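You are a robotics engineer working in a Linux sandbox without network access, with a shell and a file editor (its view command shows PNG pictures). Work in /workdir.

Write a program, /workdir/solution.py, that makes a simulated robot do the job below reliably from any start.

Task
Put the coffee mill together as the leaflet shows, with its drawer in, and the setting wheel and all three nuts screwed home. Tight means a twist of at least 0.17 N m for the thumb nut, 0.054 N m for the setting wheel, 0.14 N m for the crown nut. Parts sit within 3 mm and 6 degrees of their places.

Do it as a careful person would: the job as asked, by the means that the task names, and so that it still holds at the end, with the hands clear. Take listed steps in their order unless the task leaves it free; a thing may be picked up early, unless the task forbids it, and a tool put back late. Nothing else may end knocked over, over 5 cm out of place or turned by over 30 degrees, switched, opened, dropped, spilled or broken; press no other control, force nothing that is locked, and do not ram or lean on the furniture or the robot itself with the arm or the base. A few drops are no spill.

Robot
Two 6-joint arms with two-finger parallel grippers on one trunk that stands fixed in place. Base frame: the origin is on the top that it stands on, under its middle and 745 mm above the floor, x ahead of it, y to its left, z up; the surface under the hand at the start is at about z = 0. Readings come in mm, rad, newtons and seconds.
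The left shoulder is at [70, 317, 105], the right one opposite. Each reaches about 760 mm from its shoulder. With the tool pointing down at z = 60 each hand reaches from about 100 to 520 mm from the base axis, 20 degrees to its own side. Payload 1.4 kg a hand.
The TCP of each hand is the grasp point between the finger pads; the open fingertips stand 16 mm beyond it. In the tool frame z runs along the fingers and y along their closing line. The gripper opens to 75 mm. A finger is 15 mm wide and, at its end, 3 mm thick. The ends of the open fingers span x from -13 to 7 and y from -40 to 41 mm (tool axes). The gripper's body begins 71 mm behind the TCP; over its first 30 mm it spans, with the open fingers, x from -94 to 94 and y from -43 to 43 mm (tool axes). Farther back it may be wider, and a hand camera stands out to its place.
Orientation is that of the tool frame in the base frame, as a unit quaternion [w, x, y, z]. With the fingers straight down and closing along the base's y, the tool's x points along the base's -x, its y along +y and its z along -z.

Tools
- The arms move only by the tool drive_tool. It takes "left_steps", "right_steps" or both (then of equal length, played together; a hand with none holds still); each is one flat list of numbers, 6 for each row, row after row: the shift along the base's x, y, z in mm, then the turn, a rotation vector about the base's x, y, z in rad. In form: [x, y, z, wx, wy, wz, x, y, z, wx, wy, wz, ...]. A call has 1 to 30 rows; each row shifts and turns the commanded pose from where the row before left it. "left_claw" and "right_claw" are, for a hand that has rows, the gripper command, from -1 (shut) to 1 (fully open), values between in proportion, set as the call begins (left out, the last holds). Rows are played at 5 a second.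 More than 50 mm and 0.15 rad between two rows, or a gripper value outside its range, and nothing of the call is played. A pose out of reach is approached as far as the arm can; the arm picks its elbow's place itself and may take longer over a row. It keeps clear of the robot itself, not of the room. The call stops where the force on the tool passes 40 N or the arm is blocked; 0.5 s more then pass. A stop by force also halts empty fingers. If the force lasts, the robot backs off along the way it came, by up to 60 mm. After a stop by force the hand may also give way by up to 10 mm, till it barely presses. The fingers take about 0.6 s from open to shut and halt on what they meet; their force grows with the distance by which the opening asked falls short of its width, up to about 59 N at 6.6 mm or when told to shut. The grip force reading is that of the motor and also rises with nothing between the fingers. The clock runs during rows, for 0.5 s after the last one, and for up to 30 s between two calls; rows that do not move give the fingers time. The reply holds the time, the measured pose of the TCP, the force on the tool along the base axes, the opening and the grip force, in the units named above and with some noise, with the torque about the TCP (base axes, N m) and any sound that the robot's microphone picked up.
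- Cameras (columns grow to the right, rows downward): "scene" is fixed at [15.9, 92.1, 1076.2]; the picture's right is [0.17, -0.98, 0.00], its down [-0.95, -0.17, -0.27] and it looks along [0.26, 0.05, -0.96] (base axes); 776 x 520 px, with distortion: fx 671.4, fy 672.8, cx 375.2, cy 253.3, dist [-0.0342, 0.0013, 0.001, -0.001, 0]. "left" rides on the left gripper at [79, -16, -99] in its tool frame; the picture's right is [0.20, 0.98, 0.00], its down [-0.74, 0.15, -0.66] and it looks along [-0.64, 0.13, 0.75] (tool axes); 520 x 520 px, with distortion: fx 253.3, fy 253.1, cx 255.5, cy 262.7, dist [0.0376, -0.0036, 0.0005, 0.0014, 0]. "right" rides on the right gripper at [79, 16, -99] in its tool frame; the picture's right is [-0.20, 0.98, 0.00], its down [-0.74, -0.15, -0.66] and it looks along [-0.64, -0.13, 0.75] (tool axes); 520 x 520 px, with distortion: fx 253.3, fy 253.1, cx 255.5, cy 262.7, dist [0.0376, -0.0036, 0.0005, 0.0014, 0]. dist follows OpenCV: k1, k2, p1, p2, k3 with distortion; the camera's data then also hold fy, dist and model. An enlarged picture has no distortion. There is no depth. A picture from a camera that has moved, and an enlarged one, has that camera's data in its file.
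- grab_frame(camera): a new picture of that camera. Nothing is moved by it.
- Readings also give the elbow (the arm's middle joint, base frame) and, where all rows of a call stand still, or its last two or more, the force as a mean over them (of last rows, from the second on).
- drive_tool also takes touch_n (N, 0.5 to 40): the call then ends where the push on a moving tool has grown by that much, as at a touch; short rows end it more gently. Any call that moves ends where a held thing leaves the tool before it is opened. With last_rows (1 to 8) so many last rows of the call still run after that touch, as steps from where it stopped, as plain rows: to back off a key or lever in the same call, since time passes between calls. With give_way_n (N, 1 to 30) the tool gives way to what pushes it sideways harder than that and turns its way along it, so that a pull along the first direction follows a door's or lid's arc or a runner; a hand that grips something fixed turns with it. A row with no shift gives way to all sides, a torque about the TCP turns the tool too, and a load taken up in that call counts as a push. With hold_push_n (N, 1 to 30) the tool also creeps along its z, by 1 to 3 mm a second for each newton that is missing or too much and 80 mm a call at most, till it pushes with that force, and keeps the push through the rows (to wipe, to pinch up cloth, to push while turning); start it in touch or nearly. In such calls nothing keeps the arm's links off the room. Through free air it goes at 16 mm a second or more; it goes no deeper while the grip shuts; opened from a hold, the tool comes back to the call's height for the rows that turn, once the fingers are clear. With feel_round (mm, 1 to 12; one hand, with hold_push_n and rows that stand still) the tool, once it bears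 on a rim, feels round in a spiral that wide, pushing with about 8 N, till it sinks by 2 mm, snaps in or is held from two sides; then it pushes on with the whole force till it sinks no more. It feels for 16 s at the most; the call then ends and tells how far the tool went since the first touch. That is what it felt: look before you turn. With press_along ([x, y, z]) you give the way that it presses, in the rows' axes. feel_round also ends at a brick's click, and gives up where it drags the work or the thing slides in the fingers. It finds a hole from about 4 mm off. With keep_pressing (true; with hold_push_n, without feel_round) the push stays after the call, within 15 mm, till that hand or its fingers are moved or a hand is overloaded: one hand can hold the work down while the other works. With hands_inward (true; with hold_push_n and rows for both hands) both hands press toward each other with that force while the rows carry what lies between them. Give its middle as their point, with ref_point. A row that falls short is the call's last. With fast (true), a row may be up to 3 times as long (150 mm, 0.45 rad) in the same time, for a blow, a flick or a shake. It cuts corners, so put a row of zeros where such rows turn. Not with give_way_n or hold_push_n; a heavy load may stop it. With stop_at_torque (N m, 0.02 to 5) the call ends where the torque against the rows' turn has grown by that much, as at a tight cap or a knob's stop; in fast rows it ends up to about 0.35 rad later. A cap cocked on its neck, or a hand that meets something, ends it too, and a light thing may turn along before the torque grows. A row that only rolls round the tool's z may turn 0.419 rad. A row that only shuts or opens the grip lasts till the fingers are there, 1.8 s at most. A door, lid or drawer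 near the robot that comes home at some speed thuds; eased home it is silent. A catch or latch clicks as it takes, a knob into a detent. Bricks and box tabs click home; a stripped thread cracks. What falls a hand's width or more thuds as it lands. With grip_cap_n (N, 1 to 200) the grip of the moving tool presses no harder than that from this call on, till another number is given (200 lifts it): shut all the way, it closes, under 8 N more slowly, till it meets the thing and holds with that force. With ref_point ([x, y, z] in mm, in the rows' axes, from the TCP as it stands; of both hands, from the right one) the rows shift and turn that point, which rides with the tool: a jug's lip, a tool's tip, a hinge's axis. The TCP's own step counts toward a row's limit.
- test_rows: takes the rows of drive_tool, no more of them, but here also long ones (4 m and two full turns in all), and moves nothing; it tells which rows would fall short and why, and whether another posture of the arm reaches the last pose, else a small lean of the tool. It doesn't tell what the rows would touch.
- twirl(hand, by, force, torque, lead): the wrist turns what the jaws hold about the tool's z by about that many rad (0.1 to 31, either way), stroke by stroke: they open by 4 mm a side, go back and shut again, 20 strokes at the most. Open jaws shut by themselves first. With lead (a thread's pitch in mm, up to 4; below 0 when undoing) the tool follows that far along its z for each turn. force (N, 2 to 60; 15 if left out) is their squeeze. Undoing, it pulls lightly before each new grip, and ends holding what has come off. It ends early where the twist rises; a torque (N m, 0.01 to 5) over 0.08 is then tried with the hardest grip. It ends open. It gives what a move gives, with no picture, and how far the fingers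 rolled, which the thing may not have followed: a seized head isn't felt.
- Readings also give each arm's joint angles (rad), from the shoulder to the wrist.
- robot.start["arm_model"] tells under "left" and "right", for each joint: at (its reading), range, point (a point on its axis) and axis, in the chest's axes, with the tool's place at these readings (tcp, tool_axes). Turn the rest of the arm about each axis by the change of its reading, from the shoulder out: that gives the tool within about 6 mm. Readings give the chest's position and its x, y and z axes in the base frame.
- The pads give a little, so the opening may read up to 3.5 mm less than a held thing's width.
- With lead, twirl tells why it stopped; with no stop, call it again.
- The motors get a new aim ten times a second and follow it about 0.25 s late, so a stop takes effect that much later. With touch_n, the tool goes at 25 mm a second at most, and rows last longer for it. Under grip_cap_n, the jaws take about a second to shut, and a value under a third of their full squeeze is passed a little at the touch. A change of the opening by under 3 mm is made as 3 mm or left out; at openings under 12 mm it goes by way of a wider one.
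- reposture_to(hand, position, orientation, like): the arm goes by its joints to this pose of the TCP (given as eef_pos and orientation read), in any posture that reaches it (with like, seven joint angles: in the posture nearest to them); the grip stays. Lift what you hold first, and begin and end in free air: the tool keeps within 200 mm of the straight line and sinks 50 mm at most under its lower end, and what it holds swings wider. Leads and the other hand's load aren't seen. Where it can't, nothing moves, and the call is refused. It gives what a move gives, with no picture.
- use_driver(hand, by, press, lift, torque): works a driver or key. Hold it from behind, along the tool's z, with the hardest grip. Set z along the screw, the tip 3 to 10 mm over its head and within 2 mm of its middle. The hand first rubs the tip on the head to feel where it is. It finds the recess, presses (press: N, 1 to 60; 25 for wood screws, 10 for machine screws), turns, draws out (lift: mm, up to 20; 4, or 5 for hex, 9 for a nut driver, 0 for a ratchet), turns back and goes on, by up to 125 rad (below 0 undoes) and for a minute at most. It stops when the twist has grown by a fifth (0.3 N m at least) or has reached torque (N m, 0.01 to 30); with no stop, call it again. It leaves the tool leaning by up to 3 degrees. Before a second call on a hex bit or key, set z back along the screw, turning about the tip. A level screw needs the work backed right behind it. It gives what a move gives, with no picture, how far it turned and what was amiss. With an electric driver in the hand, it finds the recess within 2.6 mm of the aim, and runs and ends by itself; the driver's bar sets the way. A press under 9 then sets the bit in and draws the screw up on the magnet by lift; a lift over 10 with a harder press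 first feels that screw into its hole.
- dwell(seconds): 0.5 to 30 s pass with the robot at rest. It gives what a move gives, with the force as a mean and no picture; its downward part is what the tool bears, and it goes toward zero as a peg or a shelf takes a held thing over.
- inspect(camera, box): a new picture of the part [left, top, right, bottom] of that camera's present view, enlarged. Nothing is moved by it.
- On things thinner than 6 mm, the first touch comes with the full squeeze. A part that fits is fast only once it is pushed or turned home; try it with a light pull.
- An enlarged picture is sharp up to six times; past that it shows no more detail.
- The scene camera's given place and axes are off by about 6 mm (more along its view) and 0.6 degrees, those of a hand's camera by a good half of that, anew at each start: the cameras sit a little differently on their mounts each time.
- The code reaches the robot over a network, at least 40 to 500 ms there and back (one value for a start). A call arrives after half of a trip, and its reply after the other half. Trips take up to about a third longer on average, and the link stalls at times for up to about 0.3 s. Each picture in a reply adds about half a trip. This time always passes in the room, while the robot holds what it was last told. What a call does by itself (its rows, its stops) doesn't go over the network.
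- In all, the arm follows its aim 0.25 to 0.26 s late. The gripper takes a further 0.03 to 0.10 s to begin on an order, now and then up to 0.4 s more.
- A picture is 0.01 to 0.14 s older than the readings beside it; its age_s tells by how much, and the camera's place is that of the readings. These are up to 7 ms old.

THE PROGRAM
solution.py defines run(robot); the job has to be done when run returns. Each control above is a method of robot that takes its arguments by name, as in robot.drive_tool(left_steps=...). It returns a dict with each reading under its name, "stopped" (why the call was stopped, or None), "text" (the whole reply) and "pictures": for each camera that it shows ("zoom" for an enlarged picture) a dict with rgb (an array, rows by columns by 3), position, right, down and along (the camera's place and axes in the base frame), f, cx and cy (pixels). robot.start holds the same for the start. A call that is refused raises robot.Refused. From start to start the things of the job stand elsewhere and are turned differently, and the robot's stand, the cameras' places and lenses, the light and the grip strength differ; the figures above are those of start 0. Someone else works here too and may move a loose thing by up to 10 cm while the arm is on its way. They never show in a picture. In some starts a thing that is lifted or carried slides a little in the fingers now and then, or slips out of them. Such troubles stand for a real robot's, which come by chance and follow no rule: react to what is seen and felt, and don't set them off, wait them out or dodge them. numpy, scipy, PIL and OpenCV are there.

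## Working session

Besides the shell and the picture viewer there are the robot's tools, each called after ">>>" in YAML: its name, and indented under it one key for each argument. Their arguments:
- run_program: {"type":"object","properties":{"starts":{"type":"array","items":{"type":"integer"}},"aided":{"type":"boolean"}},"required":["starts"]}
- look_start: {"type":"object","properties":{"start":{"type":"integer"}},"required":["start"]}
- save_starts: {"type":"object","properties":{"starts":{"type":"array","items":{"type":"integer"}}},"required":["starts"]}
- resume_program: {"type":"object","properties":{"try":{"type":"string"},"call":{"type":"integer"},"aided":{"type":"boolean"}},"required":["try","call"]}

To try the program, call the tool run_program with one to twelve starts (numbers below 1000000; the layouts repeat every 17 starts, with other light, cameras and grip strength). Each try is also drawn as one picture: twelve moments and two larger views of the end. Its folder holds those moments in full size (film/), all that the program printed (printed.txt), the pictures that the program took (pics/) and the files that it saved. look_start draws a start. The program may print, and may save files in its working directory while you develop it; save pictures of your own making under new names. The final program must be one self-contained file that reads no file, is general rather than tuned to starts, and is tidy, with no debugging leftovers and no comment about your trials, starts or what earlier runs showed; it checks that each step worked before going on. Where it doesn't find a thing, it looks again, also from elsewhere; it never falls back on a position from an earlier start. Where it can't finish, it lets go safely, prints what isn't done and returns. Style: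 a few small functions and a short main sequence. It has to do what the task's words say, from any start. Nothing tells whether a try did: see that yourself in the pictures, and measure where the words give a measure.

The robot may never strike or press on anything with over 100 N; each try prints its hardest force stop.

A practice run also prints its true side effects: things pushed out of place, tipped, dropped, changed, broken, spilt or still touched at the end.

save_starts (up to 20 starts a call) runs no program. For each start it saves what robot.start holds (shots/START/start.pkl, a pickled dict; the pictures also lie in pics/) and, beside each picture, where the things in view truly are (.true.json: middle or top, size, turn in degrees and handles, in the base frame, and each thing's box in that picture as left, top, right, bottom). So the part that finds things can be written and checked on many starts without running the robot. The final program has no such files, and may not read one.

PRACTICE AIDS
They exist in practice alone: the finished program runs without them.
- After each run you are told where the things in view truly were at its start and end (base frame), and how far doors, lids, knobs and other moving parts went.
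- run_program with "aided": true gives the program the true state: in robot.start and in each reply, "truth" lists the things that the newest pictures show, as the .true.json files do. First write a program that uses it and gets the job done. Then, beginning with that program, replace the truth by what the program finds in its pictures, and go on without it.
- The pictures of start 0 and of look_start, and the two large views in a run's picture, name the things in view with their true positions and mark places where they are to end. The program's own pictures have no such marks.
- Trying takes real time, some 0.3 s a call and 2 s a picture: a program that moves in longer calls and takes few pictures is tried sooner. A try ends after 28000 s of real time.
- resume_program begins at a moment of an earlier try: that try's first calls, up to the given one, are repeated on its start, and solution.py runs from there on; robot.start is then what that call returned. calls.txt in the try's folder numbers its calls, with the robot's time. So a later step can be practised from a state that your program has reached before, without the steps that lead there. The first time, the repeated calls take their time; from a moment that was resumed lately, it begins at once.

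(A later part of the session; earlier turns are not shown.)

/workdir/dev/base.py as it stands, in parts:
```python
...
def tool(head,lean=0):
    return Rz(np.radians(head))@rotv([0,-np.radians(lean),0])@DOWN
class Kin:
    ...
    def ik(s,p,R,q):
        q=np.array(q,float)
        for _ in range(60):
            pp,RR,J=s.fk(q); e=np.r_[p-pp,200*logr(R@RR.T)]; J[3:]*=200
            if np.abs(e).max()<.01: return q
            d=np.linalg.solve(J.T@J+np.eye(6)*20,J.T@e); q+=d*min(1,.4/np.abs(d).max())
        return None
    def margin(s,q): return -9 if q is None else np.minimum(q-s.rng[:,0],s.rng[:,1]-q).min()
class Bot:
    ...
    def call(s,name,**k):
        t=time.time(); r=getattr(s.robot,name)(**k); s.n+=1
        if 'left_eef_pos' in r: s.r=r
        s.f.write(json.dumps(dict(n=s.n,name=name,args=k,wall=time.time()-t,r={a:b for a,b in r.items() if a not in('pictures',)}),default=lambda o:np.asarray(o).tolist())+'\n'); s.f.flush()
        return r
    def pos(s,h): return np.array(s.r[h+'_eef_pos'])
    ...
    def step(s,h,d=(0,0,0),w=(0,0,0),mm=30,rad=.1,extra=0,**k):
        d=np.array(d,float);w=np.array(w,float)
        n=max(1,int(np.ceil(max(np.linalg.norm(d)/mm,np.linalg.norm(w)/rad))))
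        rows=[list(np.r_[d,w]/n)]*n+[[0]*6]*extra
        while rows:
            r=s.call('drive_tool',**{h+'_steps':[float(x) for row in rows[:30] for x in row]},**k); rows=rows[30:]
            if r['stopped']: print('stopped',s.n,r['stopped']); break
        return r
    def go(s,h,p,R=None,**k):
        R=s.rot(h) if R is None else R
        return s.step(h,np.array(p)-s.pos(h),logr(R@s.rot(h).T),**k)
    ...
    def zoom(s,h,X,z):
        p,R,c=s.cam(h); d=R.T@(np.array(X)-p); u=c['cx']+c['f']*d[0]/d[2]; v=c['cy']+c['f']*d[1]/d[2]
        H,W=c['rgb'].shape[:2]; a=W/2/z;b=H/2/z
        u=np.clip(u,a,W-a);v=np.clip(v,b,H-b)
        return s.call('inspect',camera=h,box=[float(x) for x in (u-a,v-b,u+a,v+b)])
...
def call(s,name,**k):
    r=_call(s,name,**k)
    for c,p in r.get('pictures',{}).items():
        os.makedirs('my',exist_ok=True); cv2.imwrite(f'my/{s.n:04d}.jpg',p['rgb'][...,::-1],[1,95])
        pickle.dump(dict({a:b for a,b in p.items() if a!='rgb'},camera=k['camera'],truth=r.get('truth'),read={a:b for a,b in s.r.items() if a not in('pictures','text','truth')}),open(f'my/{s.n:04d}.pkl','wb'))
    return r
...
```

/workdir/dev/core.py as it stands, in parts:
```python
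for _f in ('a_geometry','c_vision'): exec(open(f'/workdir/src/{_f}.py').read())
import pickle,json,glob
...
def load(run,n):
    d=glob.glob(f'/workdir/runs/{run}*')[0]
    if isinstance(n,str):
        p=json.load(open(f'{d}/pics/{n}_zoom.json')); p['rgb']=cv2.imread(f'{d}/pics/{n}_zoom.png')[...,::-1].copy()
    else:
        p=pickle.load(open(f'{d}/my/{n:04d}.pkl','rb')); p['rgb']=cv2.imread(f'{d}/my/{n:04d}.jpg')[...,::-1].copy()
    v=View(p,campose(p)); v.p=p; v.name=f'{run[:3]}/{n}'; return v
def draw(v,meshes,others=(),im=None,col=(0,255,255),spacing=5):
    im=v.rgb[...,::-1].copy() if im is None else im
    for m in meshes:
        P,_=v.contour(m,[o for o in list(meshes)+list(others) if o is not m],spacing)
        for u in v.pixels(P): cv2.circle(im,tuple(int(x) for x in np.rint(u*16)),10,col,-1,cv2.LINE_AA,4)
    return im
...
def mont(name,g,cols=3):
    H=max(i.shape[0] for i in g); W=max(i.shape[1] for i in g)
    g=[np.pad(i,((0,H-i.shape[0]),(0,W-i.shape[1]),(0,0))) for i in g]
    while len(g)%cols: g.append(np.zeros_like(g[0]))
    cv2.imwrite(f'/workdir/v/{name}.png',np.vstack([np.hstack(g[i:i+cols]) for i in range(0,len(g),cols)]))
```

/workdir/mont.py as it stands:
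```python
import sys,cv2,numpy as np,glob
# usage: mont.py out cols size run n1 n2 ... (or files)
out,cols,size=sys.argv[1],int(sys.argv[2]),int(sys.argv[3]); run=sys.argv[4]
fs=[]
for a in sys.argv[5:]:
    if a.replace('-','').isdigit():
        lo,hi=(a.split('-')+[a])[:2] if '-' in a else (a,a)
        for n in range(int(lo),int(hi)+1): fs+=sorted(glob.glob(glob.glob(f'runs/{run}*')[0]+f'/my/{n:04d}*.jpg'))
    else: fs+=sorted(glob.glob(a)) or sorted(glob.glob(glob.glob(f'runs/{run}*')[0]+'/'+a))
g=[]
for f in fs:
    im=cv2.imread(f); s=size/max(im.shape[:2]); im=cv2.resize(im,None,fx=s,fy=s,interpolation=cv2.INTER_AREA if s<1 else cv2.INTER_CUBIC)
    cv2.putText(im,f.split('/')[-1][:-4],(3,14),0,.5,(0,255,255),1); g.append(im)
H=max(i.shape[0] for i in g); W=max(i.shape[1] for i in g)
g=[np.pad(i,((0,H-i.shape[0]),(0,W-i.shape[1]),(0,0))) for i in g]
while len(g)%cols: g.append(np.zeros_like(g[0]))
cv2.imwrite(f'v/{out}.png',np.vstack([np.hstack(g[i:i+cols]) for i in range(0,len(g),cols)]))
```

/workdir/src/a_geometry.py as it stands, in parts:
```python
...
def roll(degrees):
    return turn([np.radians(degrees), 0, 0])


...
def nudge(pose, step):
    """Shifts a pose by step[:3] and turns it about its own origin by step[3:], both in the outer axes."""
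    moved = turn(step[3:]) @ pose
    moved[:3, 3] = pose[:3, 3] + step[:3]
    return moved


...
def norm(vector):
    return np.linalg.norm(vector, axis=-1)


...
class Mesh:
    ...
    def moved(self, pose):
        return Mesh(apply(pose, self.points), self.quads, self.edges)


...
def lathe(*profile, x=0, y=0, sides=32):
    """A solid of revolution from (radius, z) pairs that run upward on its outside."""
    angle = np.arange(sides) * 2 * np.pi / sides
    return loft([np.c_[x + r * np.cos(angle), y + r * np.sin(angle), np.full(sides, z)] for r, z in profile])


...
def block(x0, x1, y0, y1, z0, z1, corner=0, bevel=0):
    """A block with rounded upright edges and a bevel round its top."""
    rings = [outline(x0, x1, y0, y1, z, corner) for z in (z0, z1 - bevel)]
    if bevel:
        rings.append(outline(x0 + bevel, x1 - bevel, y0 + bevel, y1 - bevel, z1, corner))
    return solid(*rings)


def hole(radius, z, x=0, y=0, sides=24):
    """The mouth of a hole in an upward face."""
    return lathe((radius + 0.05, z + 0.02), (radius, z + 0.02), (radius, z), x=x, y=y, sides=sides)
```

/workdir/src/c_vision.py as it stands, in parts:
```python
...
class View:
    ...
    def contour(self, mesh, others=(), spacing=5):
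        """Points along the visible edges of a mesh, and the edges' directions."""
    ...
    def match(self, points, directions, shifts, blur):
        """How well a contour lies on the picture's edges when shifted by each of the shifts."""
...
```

View /workdir/v/a.png

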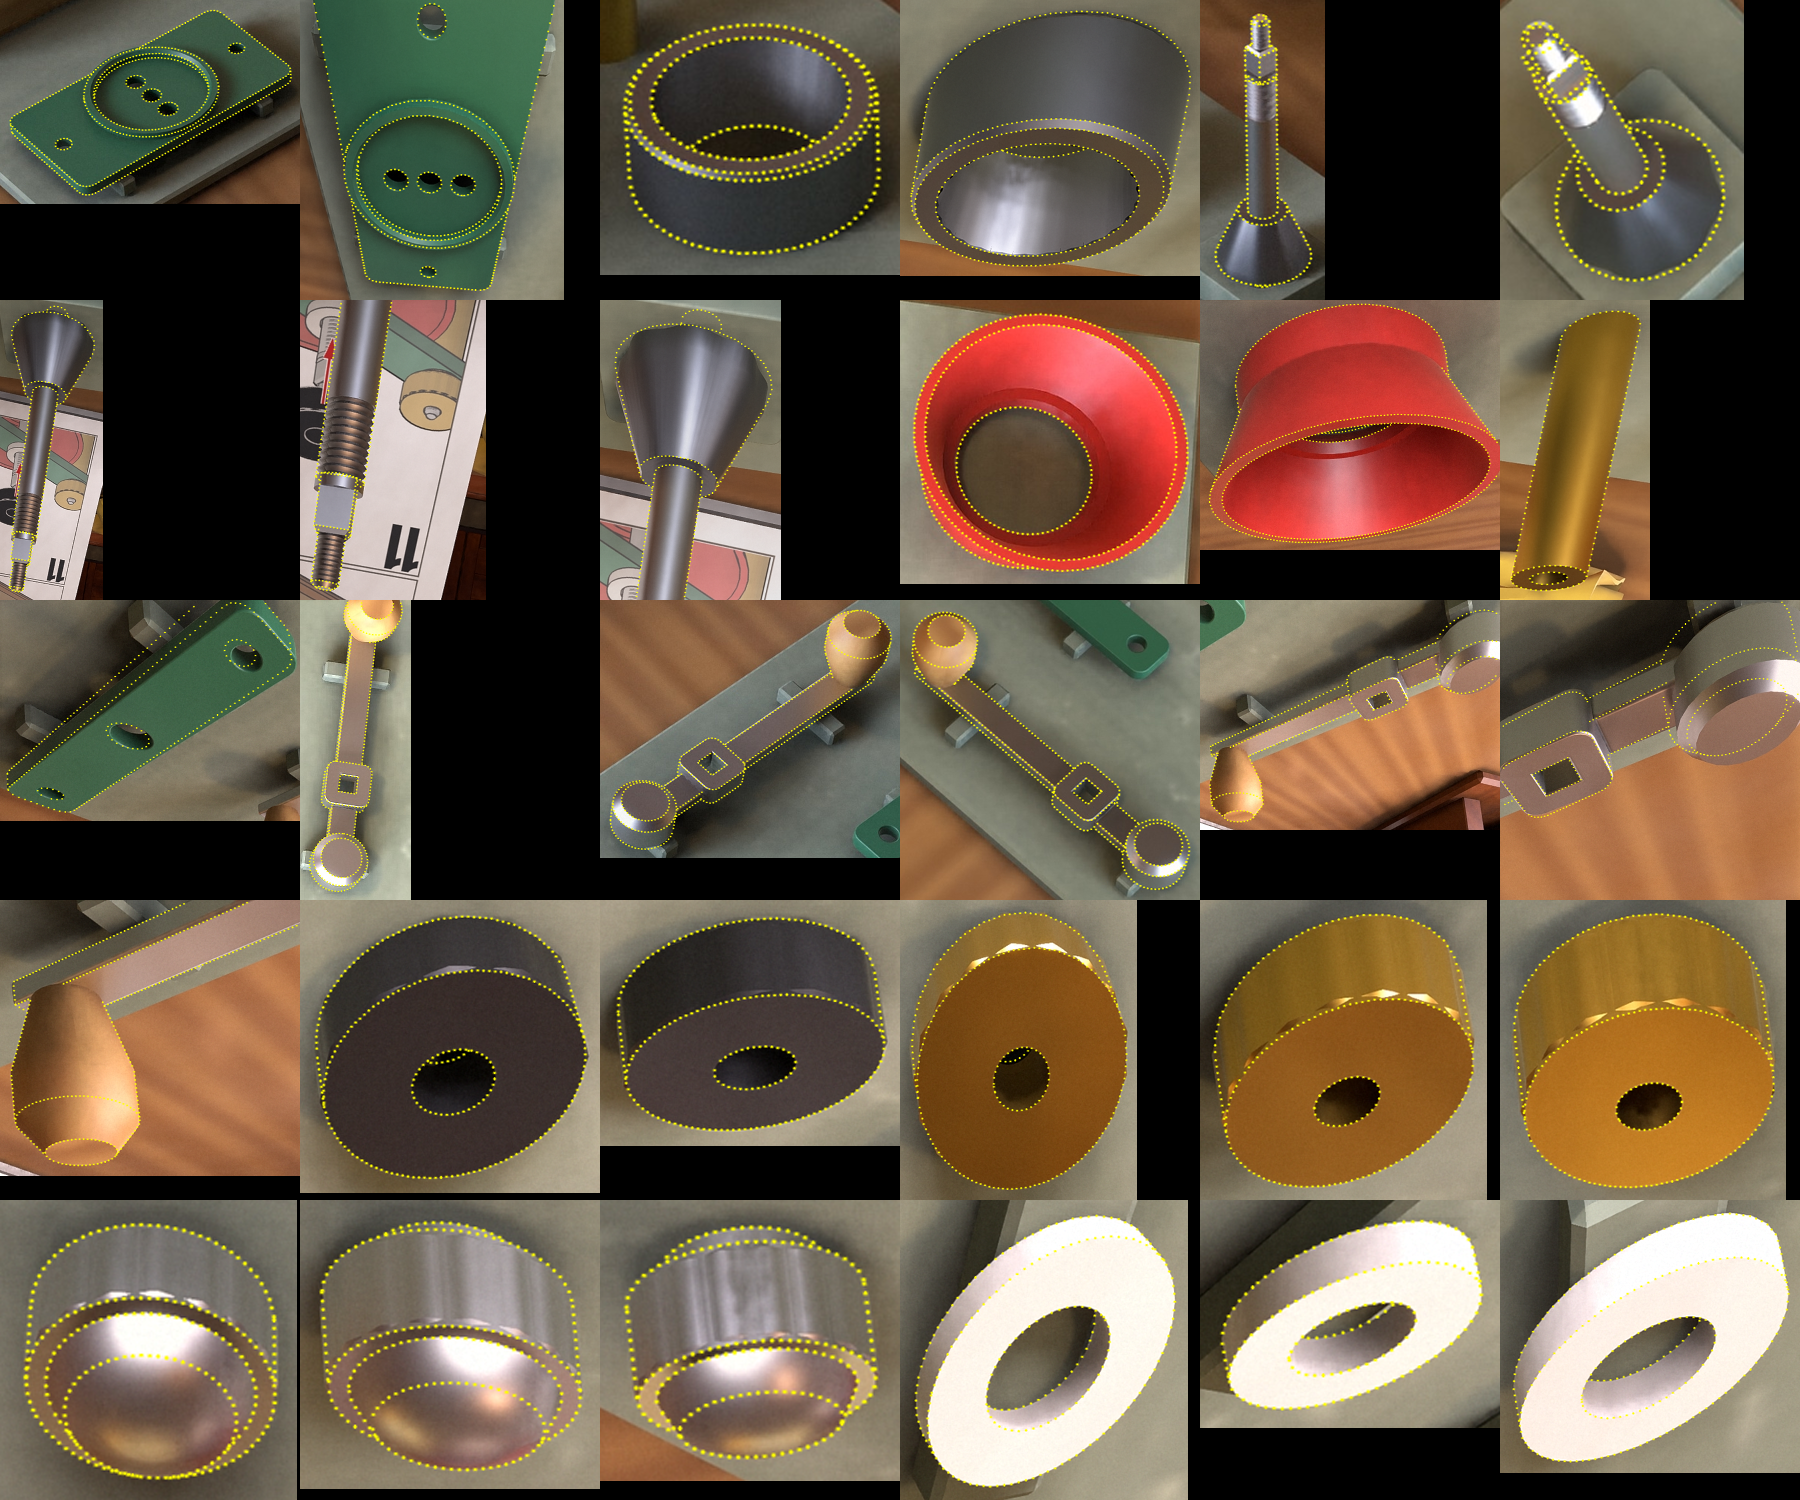

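```bash
cd /workdir; cat > src/b_models.py <<'E'


# ---------------------------------------------------------------- the parts, each with its origin on its axis, at its foot

def tube(inner, outer, height, sides=32):
    return lathe((inner, 0), (outer, 0), (outer, height), (inner, height), (inner, 0), (outer, 0), sides=sides)


def stud(x):
    return lathe((3, 61), (3, 62), (2.95, 136.5), (2, 137.5), (0, 137.5), x=x, sides=16)


MESHES = {
    "box": block(-72, 72, -85, 68, 0, 10, bevel=3) + block(-65.8, 65.8, -63.8, 63.8, 52, 62, 4)
    + block(-60.8, -41.5, -60, 60, 10, 52) + block(41.5, 60.8, -60, 60, 10, 52) + block(-41.5, 41.5, 50, 59, 10, 52)
    + hole(19, 62, sides=32) + stud(-50) + stud(50),
    "drawer": block(-45.8, 45.8, -5.8, 0, 0.3, 40.5) + block(-39.8, -36, 0, 98, 0, 35) + block(36, 39.8, 0, 98, 0, 35)
    + block(-37, 37, 97.5, 101.5, 0, 34.5) + block(-36, 36, 0, 97.5, 0, 3)
    + lathe((4, -1), (4, 0), (4, 6.5), (7.5, 7.5), (9, 16.5), (6, 20.4), (0, 20.4), sides=20).moved(
        at(0, -5.8, 21.5) @ roll(90)),
    "seat": block(-60.8, 60.8, -30.8, 30.8, 0, 5, 5.5) + lathe((31, 4), (31, 5), (31, 7.6), (26.6, 7.6), (26.6, 5), (0, 5))
    + hole(3.75, 5, -50) + hole(3.75, 5, 50) + hole(4.5, 5) + hole(4.5, 5, 0, -12.5) + hole(4.5, 5, 0, 12.5),
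    "ring": lathe((16.5, 0), (26, 0), (26, 19), (25, 20), (20.5, 20), (16.5, 0), (26, 0)),
    "spindle": lathe((0, 0), (15, 0), (8, 19), (4.95, 19), (4.95, 71.5), (0, 71.5), sides=24)
    + block(-3.5, 3.5, -3.5, 3.5, 71.5, 81) + lathe((2.9, 80), (2.9, 81), (2.9, 92), (2, 93), (0, 93), sides=16),
    "hopper": lathe((26.6, 0), (30.2, 0), (30.2, 9), (41.5, 32), (38.2, 32), (26.6, 9), (21, 9), (21, 6), (26.6, 6),
                    (26.6, 0), (30.2, 0), sides=40),
    "pillar": tube(3.5, 7, 50.7, 24),
    "bridge": block(-60.8, 60.8, -9.8, 9.8, 0, 6, 4.4) + hole(3.7, 6, -50) + hole(3.7, 6, 50) + hole(5.6, 6),
    "nut": lathe((3.3, 0), (8, 0), (8, 3), (12.5, 3), (12.5, 12), (3.3, 12), (3.3, 0), (8, 0)),
    "washer": tube(5.5, 11, 4),
    "wheel": tube(5.4, 17, 10),
    "crank": block(-9.9, 9.9, -9.9, 9.9, 0, 8.8, 3.8) + block(9, 85, -5.5, 5.5, 0, 4.9) + block(-30, -9, -5.5, 5.5, 0, 4.9)
    + hole(5.6, 8.8, sides=4).moved(at(yaw=45)) + lathe((0, 0), (12, 0), (12, 11), (9, 14), (0, 14), x=-35.7)
    + lathe((7, 4), (7, 4.9), (12, 20), (12.1, 29.8), (7, 36), (0, 36), x=76.2, sides=24),
    "crown": lathe((0, 0), (7.5, 0), (7.5, 3), (11, 3), (11, 12), (9.3, 12), (8.5, 14), (6.8, 15.6), (4, 16.7), (0, 17)),
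    "board": block(-120, 120, -135, 135, 0, 8, bevel=1.5),
}
E
sed -i "s/for _f in ('a_geometry','c_vision')/for _f in ('a_geometry','b_models','c_vision')/" dev/core.py
cat > solution.py <<'E'
import sys; sys.path.insert(0,'/workdir/dev')
from base import *
def run(robot):
    b=Bot(robot); rng=np.random.default_rng(1)
    T={}
    for t in robot.start['truth']: T.setdefault(t['name'],np.array(t['centre']))
    B=T['mill box']
    def snap(h): b.call('inspect',camera=h,box=[40,0,480,440])
    b.go('right',[300,-300,150],tool(0,20))
    b.go('left',[220,420,190],tool(0,20))
    k=0
    while k<26:
        head=rng.uniform(-130,60); lean=rng.choice([0,0,5,15,30])
        p=np.r_[B[:2]+rng.uniform(-45,45,2),rng.uniform(165,185)]
        q=b.kin['left'].ik(p,tool(head,lean),b.q('left'))
        if b.kin['left'].margin(q)<0.02: continue
        b.go('left',p,tool(head,lean)); snap('left'); k+=1
    b.go('left',np.r_[B[:2],175],tool(-30,10)); snap('left')
    for d in ([1,0,0],[0,1,0],[0,0,1]):
        for s in (1,1,1,1,-1,-1,-1,-1,-1,-1,1,1):
            b.step('left',np.array(d)*s); snap('left')
    for d in ([1,0,0],[0,1,0],[0,0,1]):
        for s in (1,1,1,-1,-1,-1,-1,1):
            b.step('left',w=np.array(d)*s*.015); snap('left')
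    print(b.n)
    k=0
    C=(T['setting wheel']+T['bearing bridge'])/2
    while k<16:
        head=rng.uniform(-50,100); lean=rng.choice([0,0,5,15,30])
        p=np.r_[C[:2]+rng.uniform(-70,70,2),rng.uniform(90,130)]
        q=b.kin['right'].ik(p,tool(head,lean),b.q('right'))
        if b.kin['right'].margin(q)<0.02: continue
        b.go('right',p,tool(head,lean)); snap('right'); k+=1
    print(b.n)
    b.go('right',[200,-130,150],tool(30,0))
    b.go('left',[190,10,190],tool(-85,52))
    for head,g in ((90,1),(60,0),(30,0),(0,1),(0,-1),(-50,0)):
        b.go('right',[200,-130,150],tool(head,0),right_claw=g); b.zoom('left',b.pos('right')+[0,0,25],4);  b.zoom('left',b.pos('right')+[0,0,50],2)
    print(b.n)
E
```

```text
(no output)
```

>>> run_program:
  starts: [9,2]
  aided: true

```text
start 9: the program ran to its end; ended at 296 s after 228 calls; force stops 0; side effects: none; picture: runs/006_start9/film.png
truly, at the start (base frame, mm): mill box middle [298.0, 214.0, 69.0], turned -80.0 degrees; grounds drawer middle [275.0, 508.0, 29.0], turned -87.0 degrees; burr seat middle [288.0, 375.0, 21.0], turned 3.0 degrees; burr ring middle [417.0, 449.0, 18.0], turned -87.0 degrees; burr spindle middle [426.0, 374.0, 64.0], turned -87.0 degrees; bean hopper middle [424.0, -169.0, 24.0], turned -89.0 degrees; brass pillar middle [417.0, 551.0, 33.0], turned -87.0 degrees; brass pillar middle [419.0, 506.0, 33.0], turned -87.0 degrees; bearing bridge middle [392.0, -79.0, 19.0], turned 1.0 degrees; thrust washer middle [257.0, -81.0, 18.0], turned -89.0 degrees; mill crank middle [330.0, -17.0, 34.0], turned 1.0 degrees; thumb nut middle [243.0, -142.0, 14.0], turned -89.0 degrees; thumb nut middle [244.0, -197.0, 14.0], turned -89.0 degrees; setting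 wheel middle [308.0, -136.0, 13.0], turned -89.0 degrees; crown nut middle [309.0, -196.0, 17.0], turned -89.0 degrees; crank board middle [343.0, -105.0, 8.0], turned -89.0 degrees
truly, at the end (base frame, mm): mill box middle [298.0, 214.0, 69.0], turned -80.0 degrees; grounds drawer middle [275.0, 508.0, 29.0], turned -87.0 degrees; burr seat middle [288.0, 375.0, 21.0], turned 3.0 degrees; burr ring middle [417.0, 449.0, 18.0], turned -87.0 degrees; burr spindle middle [426.0, 374.0, 64.0], turned -87.0 degrees; bean hopper middle [424.0, -169.0, 24.0], turned -89.0 degrees; brass pillar middle [417.0, 551.0, 33.0], turned -87.0 degrees; brass pillar middle [419.0, 506.0, 33.0], turned -87.0 degrees; bearing bridge middle [392.0, -79.0, 19.0], turned 1.0 degrees; thrust washer middle [257.0, -81.0, 18.0], turned -89.0 degrees; mill crank middle [330.0, -17.0, 34.0], turned 1.0 degrees; thumb nut middle [243.0, -142.0, 14.0], turned -89.0 degrees; thumb nut middle [244.0, -197.0, 14.0], turned -89.0 degrees; setting wheel middle [308.0, -136.0, 13.0], turned -89.0 degrees; crown nut middle [309.0, -196.0, 17.0], turned -89.0 degrees; crank board middle [343.0, -105.0, 8.0], turned -89.0 degrees
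176
208
228

start 2: the program ran to its end; ended at 271 s after 228 calls; force stops 0; side effects: none; picture: runs/006_start2/film.png
truly, at the start (base frame, mm): mill box middle [292.0, 182.0, 69.0], turned -93.0 degrees; grounds drawer middle [255.0, 519.0, 29.0], turned -85.0 degrees; burr seat middle [274.0, 386.0, 21.0], turned 5.0 degrees; burr ring middle [400.0, 466.0, 18.0], turned -85.0 degrees; burr spindle middle [413.0, 391.0, 64.0], turned -85.0 degrees; bean hopper middle [443.0, -175.0, 24.0], turned -88.0 degrees; brass pillar middle [396.0, 568.0, 33.0], turned -85.0 degrees; brass pillar middle [400.0, 523.0, 33.0], turned -85.0 degrees; bearing bridge middle [410.0, -86.0, 19.0], turned 2.0 degrees; thrust washer middle [275.0, -90.0, 18.0], turned -88.0 degrees; mill crank middle [347.0, -25.0, 34.0], turned 2.0 degrees; thumb nut middle [262.0, -151.0, 14.0], turned -88.0 degrees; thumb nut middle [264.0, -206.0, 14.0], turned -88.0 degrees; setting wheel middle [327.0, -144.0, 13.0], turned -88.0 degrees; crown nut middle [329.0, -204.0, 17.0], turned -88.0 degrees; burr board middle [325.0, 463.0, 11.0], turned -85.0 degrees
truly, at the end (base frame, mm): mill box middle [292.0, 182.0, 69.0], turned -93.0 degrees; grounds drawer middle [255.0, 519.0, 29.0], turned -85.0 degrees; burr seat middle [274.0, 386.0, 21.0], turned 5.0 degrees; burr ring middle [400.0, 466.0, 18.0], turned -85.0 degrees; burr spindle middle [413.0, 391.0, 64.0], turned -85.0 degrees; bean hopper middle [443.0, -175.0, 24.0], turned -88.0 degrees; brass pillar middle [396.0, 568.0, 33.0], turned -85.0 degrees; brass pillar middle [400.0, 523.0, 33.0], turned -85.0 degrees; bearing bridge middle [410.0, -86.0, 19.0], turned 2.0 degrees; thrust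 washer middle [275.0, -90.0, 18.0], turned -88.0 degrees; mill crank middle [347.0, -25.0, 34.0], turned 2.0 degrees; thumb nut middle [262.0, -151.0, 14.0], turned -88.0 degrees; thumb nut middle [264.0, -206.0, 14.0], turned -88.0 degrees; setting wheel middle [327.0, -144.0, 13.0], turned -88.0 degrees; crown nut middle [329.0, -204.0, 17.0], turned -88.0 degrees; crank board middle [361.0, -112.0, 8.0], turned -88.0 degrees
176
208
228
```

```bash
cd /workdir; python3 mont.py b 4 400 006_start9 211-228; cd dev; cat > armerr.py <<'E'
from core import *
import sys
np.set_printoptions(precision=2,suppress=True,linewidth=200)
def shift(v,mesh,pose,r=22):
    d=norm(pose[:3,3]-v.pose[:3,3]); px=d/v.f; r=min(r,110*px)
    g=np.arange(-r,r,2*px); S=np.stack(np.meshgrid(g,g),-1).reshape(-1,2)@v.pose[:3,:2].T
    P,D=v.contour(mesh.moved(pose),spacing=9); s=v.match(P,D,S,3); return nudge(pose,np.r_[S[s.argmax()],0,0,0])
def tcp(read,h):
    q=read[h+'_orientation']; T=np.eye(4); T[:3,:3]=Rotation.from_quat([*q[1:],q[0]]).as_matrix(); T[:3,3]=read[h+'_eef_pos']; return T
LAY=[('hopper',65,80,8,0),('bridge',-25,50,16,90),('washer',-25,-85,16,0),('crank',-88,-31.5,16,90),('nut',35,-100,8,0),('nut',90,-100,8,0),('wheel',30,-35,8,0),('crown',90,-35,8,0)]
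cb=MESHES['board']
for n,x,y,z,a in LAY: cb=cb+MESHES[n].moved(at(x,y,z,a))
if __name__=='__main__':
  for st in (9,2):
    run=f'006_start{st}'; T={t['name']:t for t in json.load(open(f'../shots/{st}/pics/000_scene.true.json'))['things']}
    b=T['mill box']; B=at(*b['centre'][:2],0,b['yaw'])@at(0,8.5)
    C=at(343,-105,0,-89) if st==9 else at(361,-112,0,-88)
    out=[];g=[]
    for f in sorted(glob.glob(f'../runs/{run}/my/*.pkl')):
        n=int(f[-8:-4])
        if n>208: break
        v=load(run,n); h=v.p['camera']; M,P=(MESHES['box'],B) if h=='left' else (cb,C)
        Q,s=fit([v],M,shift(v,M,P),[10,10,10,4,4,4],reaches=(16,10,5,3,3))
        t=tcp(v.p['read'],h); tt=P@inv(Q)@t; e=gap(t,tt)
        q=np.array(v.p['read'][h+'_joint angles'])[[0,1,3,4,5,6]]
        out.append((n,h,s,q,t,tt)); 
        if n<56 or n>176: print(n,h,round(s,2),q,e[:3],np.degrees(e[3:])) if st==9 else None
        if n in (4,10,20,180,190,200): g.append(draw(v,[M.moved(Q)]))
    pickle.dump(out,open(f'err{st}.pkl','wb'))
  mont('a',g,3)
E
OPENBLAS_NUM_THREADS=1 python3 armerr.py
```

```text
4 left 0.7 [ 0.2  -0.3   1.88  1.32  1.47 -0.36] [-1.47  3.62  5.74] [ 2.45 -2.36 -3.73]
6 left 0.86 [ 0.25 -0.21  1.84  1.07  1.29 -0.54] [1.14 6.56 3.64] [ 2.37 -3.82 -3.28]
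8 left 0.84 [ 0.46 -0.07  1.69  1.32  1.37 -0.78] [6.54 2.69 4.33] [ 0.74 -3.37 -3.92]
10 left 0.83 [ 0.48  0.08  1.52  1.5   1.49 -1.11] [ 9.48 -0.61  5.33] [-0.01 -2.07 -4.08]
12 left 0.83 [ 0.3   0.07  1.57  1.39  1.36 -1.04] [7.44 1.98 4.61] [ 0.8  -2.9  -4.23]
14 left 0.85 [0.34 0.06 1.54 1.49 1.65 0.9 ] [-8.97 -1.58  4.38] [ 1.31 -1.27 -4.26]
16 left 0.81 [ 0.42 -0.    1.58  1.3   1.54 -0.14] [-0.91  5.08  4.86] [ 1.94 -2.77 -3.86]
18 left 0.83 [0.37 0.15 1.42 1.48 1.59 0.35] [-5.69  1.32  4.46] [ 1.57 -1.95 -4.4 ]
20 left 0.81 [ 0.41 -0.    1.6   1.47  1.62  0.53] [-6.04  1.57  4.64] [ 1.16 -1.53 -4.11]
22 left 0.89 [ 0.52 -0.06  1.7   1.18  1.97  0.85] [-10.1   -0.94   3.54] [ 3.02 -0.77 -3.4 ]
24 left 0.77 [0.49 0.01 1.58 1.45 1.83 1.17] [-10.57  -5.12   4.71] [ 1.72 -0.74 -4.3 ]
26 left 0.82 [0.11 0.07 1.51 1.5  1.64 0.89] [-10.92  -2.67   4.7 ] [ 1.54 -1.09 -4.35]
28 left 0.7 [ 0.27 -0.21  1.83  1.42  1.35 -1.17] [7.88 0.96 5.76] [ 1.3  -2.95 -3.98]
30 left 0.79 [ 0.45 -0.21  1.82  1.36  1.77  0.89] [-9.72 -1.38  3.94] [ 1.84 -1.33 -3.95]
32 left 0.86 [ 0.52 -0.09  1.71  1.3   1.72  0.54] [-6.24  2.12  4.64] [ 1.94 -1.67 -3.9 ]
34 left 0.71 [ 0.44 -0.03  1.66  1.52  1.56 -0.44] [4.37 0.78 4.72] [ 0.91 -1.82 -4.55]
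36 left 0.8 [ 0.19 -0.02  1.64  1.46  1.59  0.32] [-7.87  1.54  4.8 ] [ 1.29 -1.64 -4.49]
38 left 0.8 [ 0.34 -0.17  1.78  1.33  1.75  0.75] [-9.53 -0.63  3.71] [ 2.07 -1.18 -3.91]
40 left 0.73 [ 0.36 -0.06  1.71  1.5   1.59  1.4 ] [-8.9  -5.89  5.03] [ 1.02 -1.4  -4.27]
42 left 0.78 [ 0.39  0.02  1.58  1.49  1.54 -0.47] [4.31 2.46 4.94] [ 1.27 -1.87 -4.28]
44 left 0.8 [ 0.39 -0.16  1.76  1.32  1.7   0.51] [-7.45  2.11  4.36] [ 1.91 -1.49 -3.92]
46 left 0.66 [ 0.61 -0.08  1.72  1.49  1.56 -1.29] [10.11 -6.31  5.88] [ 0.44 -1.88 -4.14]
48 left 0.86 [ 0.24 -0.02  1.64  1.29  1.68  0.46] [-8.84  0.8   4.56] [ 2.17 -1.4  -4.24]
50 left 0.82 [ 0.53 -0.01  1.64  1.49  1.48 -1.46] [11.39 -5.    6.56] [-0.11 -2.28 -4.16]
52 left 0.83 [ 0.33  0.09  1.53  1.5   1.31 -1.46] [10.43 -1.62  4.95] [ 0.21 -2.93 -4.39]
54 left 0.86 [ 0.55 -0.11  1.76  1.23  2.03  1.03] [-11.17  -2.96   3.53] [ 2.95 -0.48 -3.49]
178 right 0.87 [0.41 0.58 1.04 1.51 1.58 0.68] [-1.01 -3.85  3.73] [-2.43 -0.76  2.09]
180 right 0.81 [ 0.48 -0.02  1.97  0.7   1.44 -0.23] [ 0.97 -5.92  1.93] [-2.67 -1.24  1.24]
182 right 0.9 [ 0.81  0.26  1.53  1.16  1.39 -0.76] [ 6.73 -3.32  2.45] [-2.18 -2.27  1.6 ]
184 right 0.84 [ 0.65 -0.04  1.97  0.78  1.83  0.5 ] [-2.42 -4.4   2.75] [-2.77 -0.97  1.56]
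186 right 0.81 [0.73 0.45 1.35 1.35 1.84 1.57] [-2.79 -1.45  2.82] [-2.32 -1.06  2.13]
188 right 0.88 [ 0.75  0.04  1.96  0.65  1.42 -0.29] [ 3.32 -5.55  0.81] [-2.51 -2.02  1.34]
190 right 0.87 [0.39 0.56 1.09 1.4  1.61 0.45] [-2.   -2.07  4.06] [-2.34 -0.52  2.22]
192 right 0.82 [ 0.53  0.51  1.22  1.42  1.58 -0.17] [ 3.67 -3.91  4.86] [-2.21 -1.    2.12]
194 right 0.84 [0.69 0.19 1.66 1.24 2.09 1.47] [-3.21 -0.77  3.96] [-2.38 -0.55  1.92]
196 right 0.85 [0.43 0.36 1.41 1.36 1.58 0.98] [-3.15 -2.19  3.14] [-2.24 -0.85  2.39]
198 right 0.81 [0.41 0.22 1.57 1.36 1.57 0.53] [-0.82 -3.18  3.99] [-2.23 -0.77  2.48]
200 right 0.86 [0.54 0.34 1.45 1.09 1.57 0.  ] [ 1.04 -5.6   3.89] [-2.64 -1.1   1.53]
202 right 0.82 [0.69 0.35 1.53 1.2  2.09 1.45] [-3.71 -1.43  3.79] [-2.46 -0.63  1.92]
204 right 0.79 [ 0.78  0.24  1.67  1.22  1.58 -0.83] [ 7.42 -1.28  5.15] [-2.06 -1.75  2.05]
206 right 0.8 [ 0.41 -0.25  2.19  0.76  1.29 -0.55] [ 2.64 -5.85  1.89] [-2.51 -1.4   1.43]
208 right 0.86 [0.48 0.39 1.34 1.41 1.58 0.84] [-2.19 -2.26  3.2 ] [-2.37 -1.02  2.46]
```

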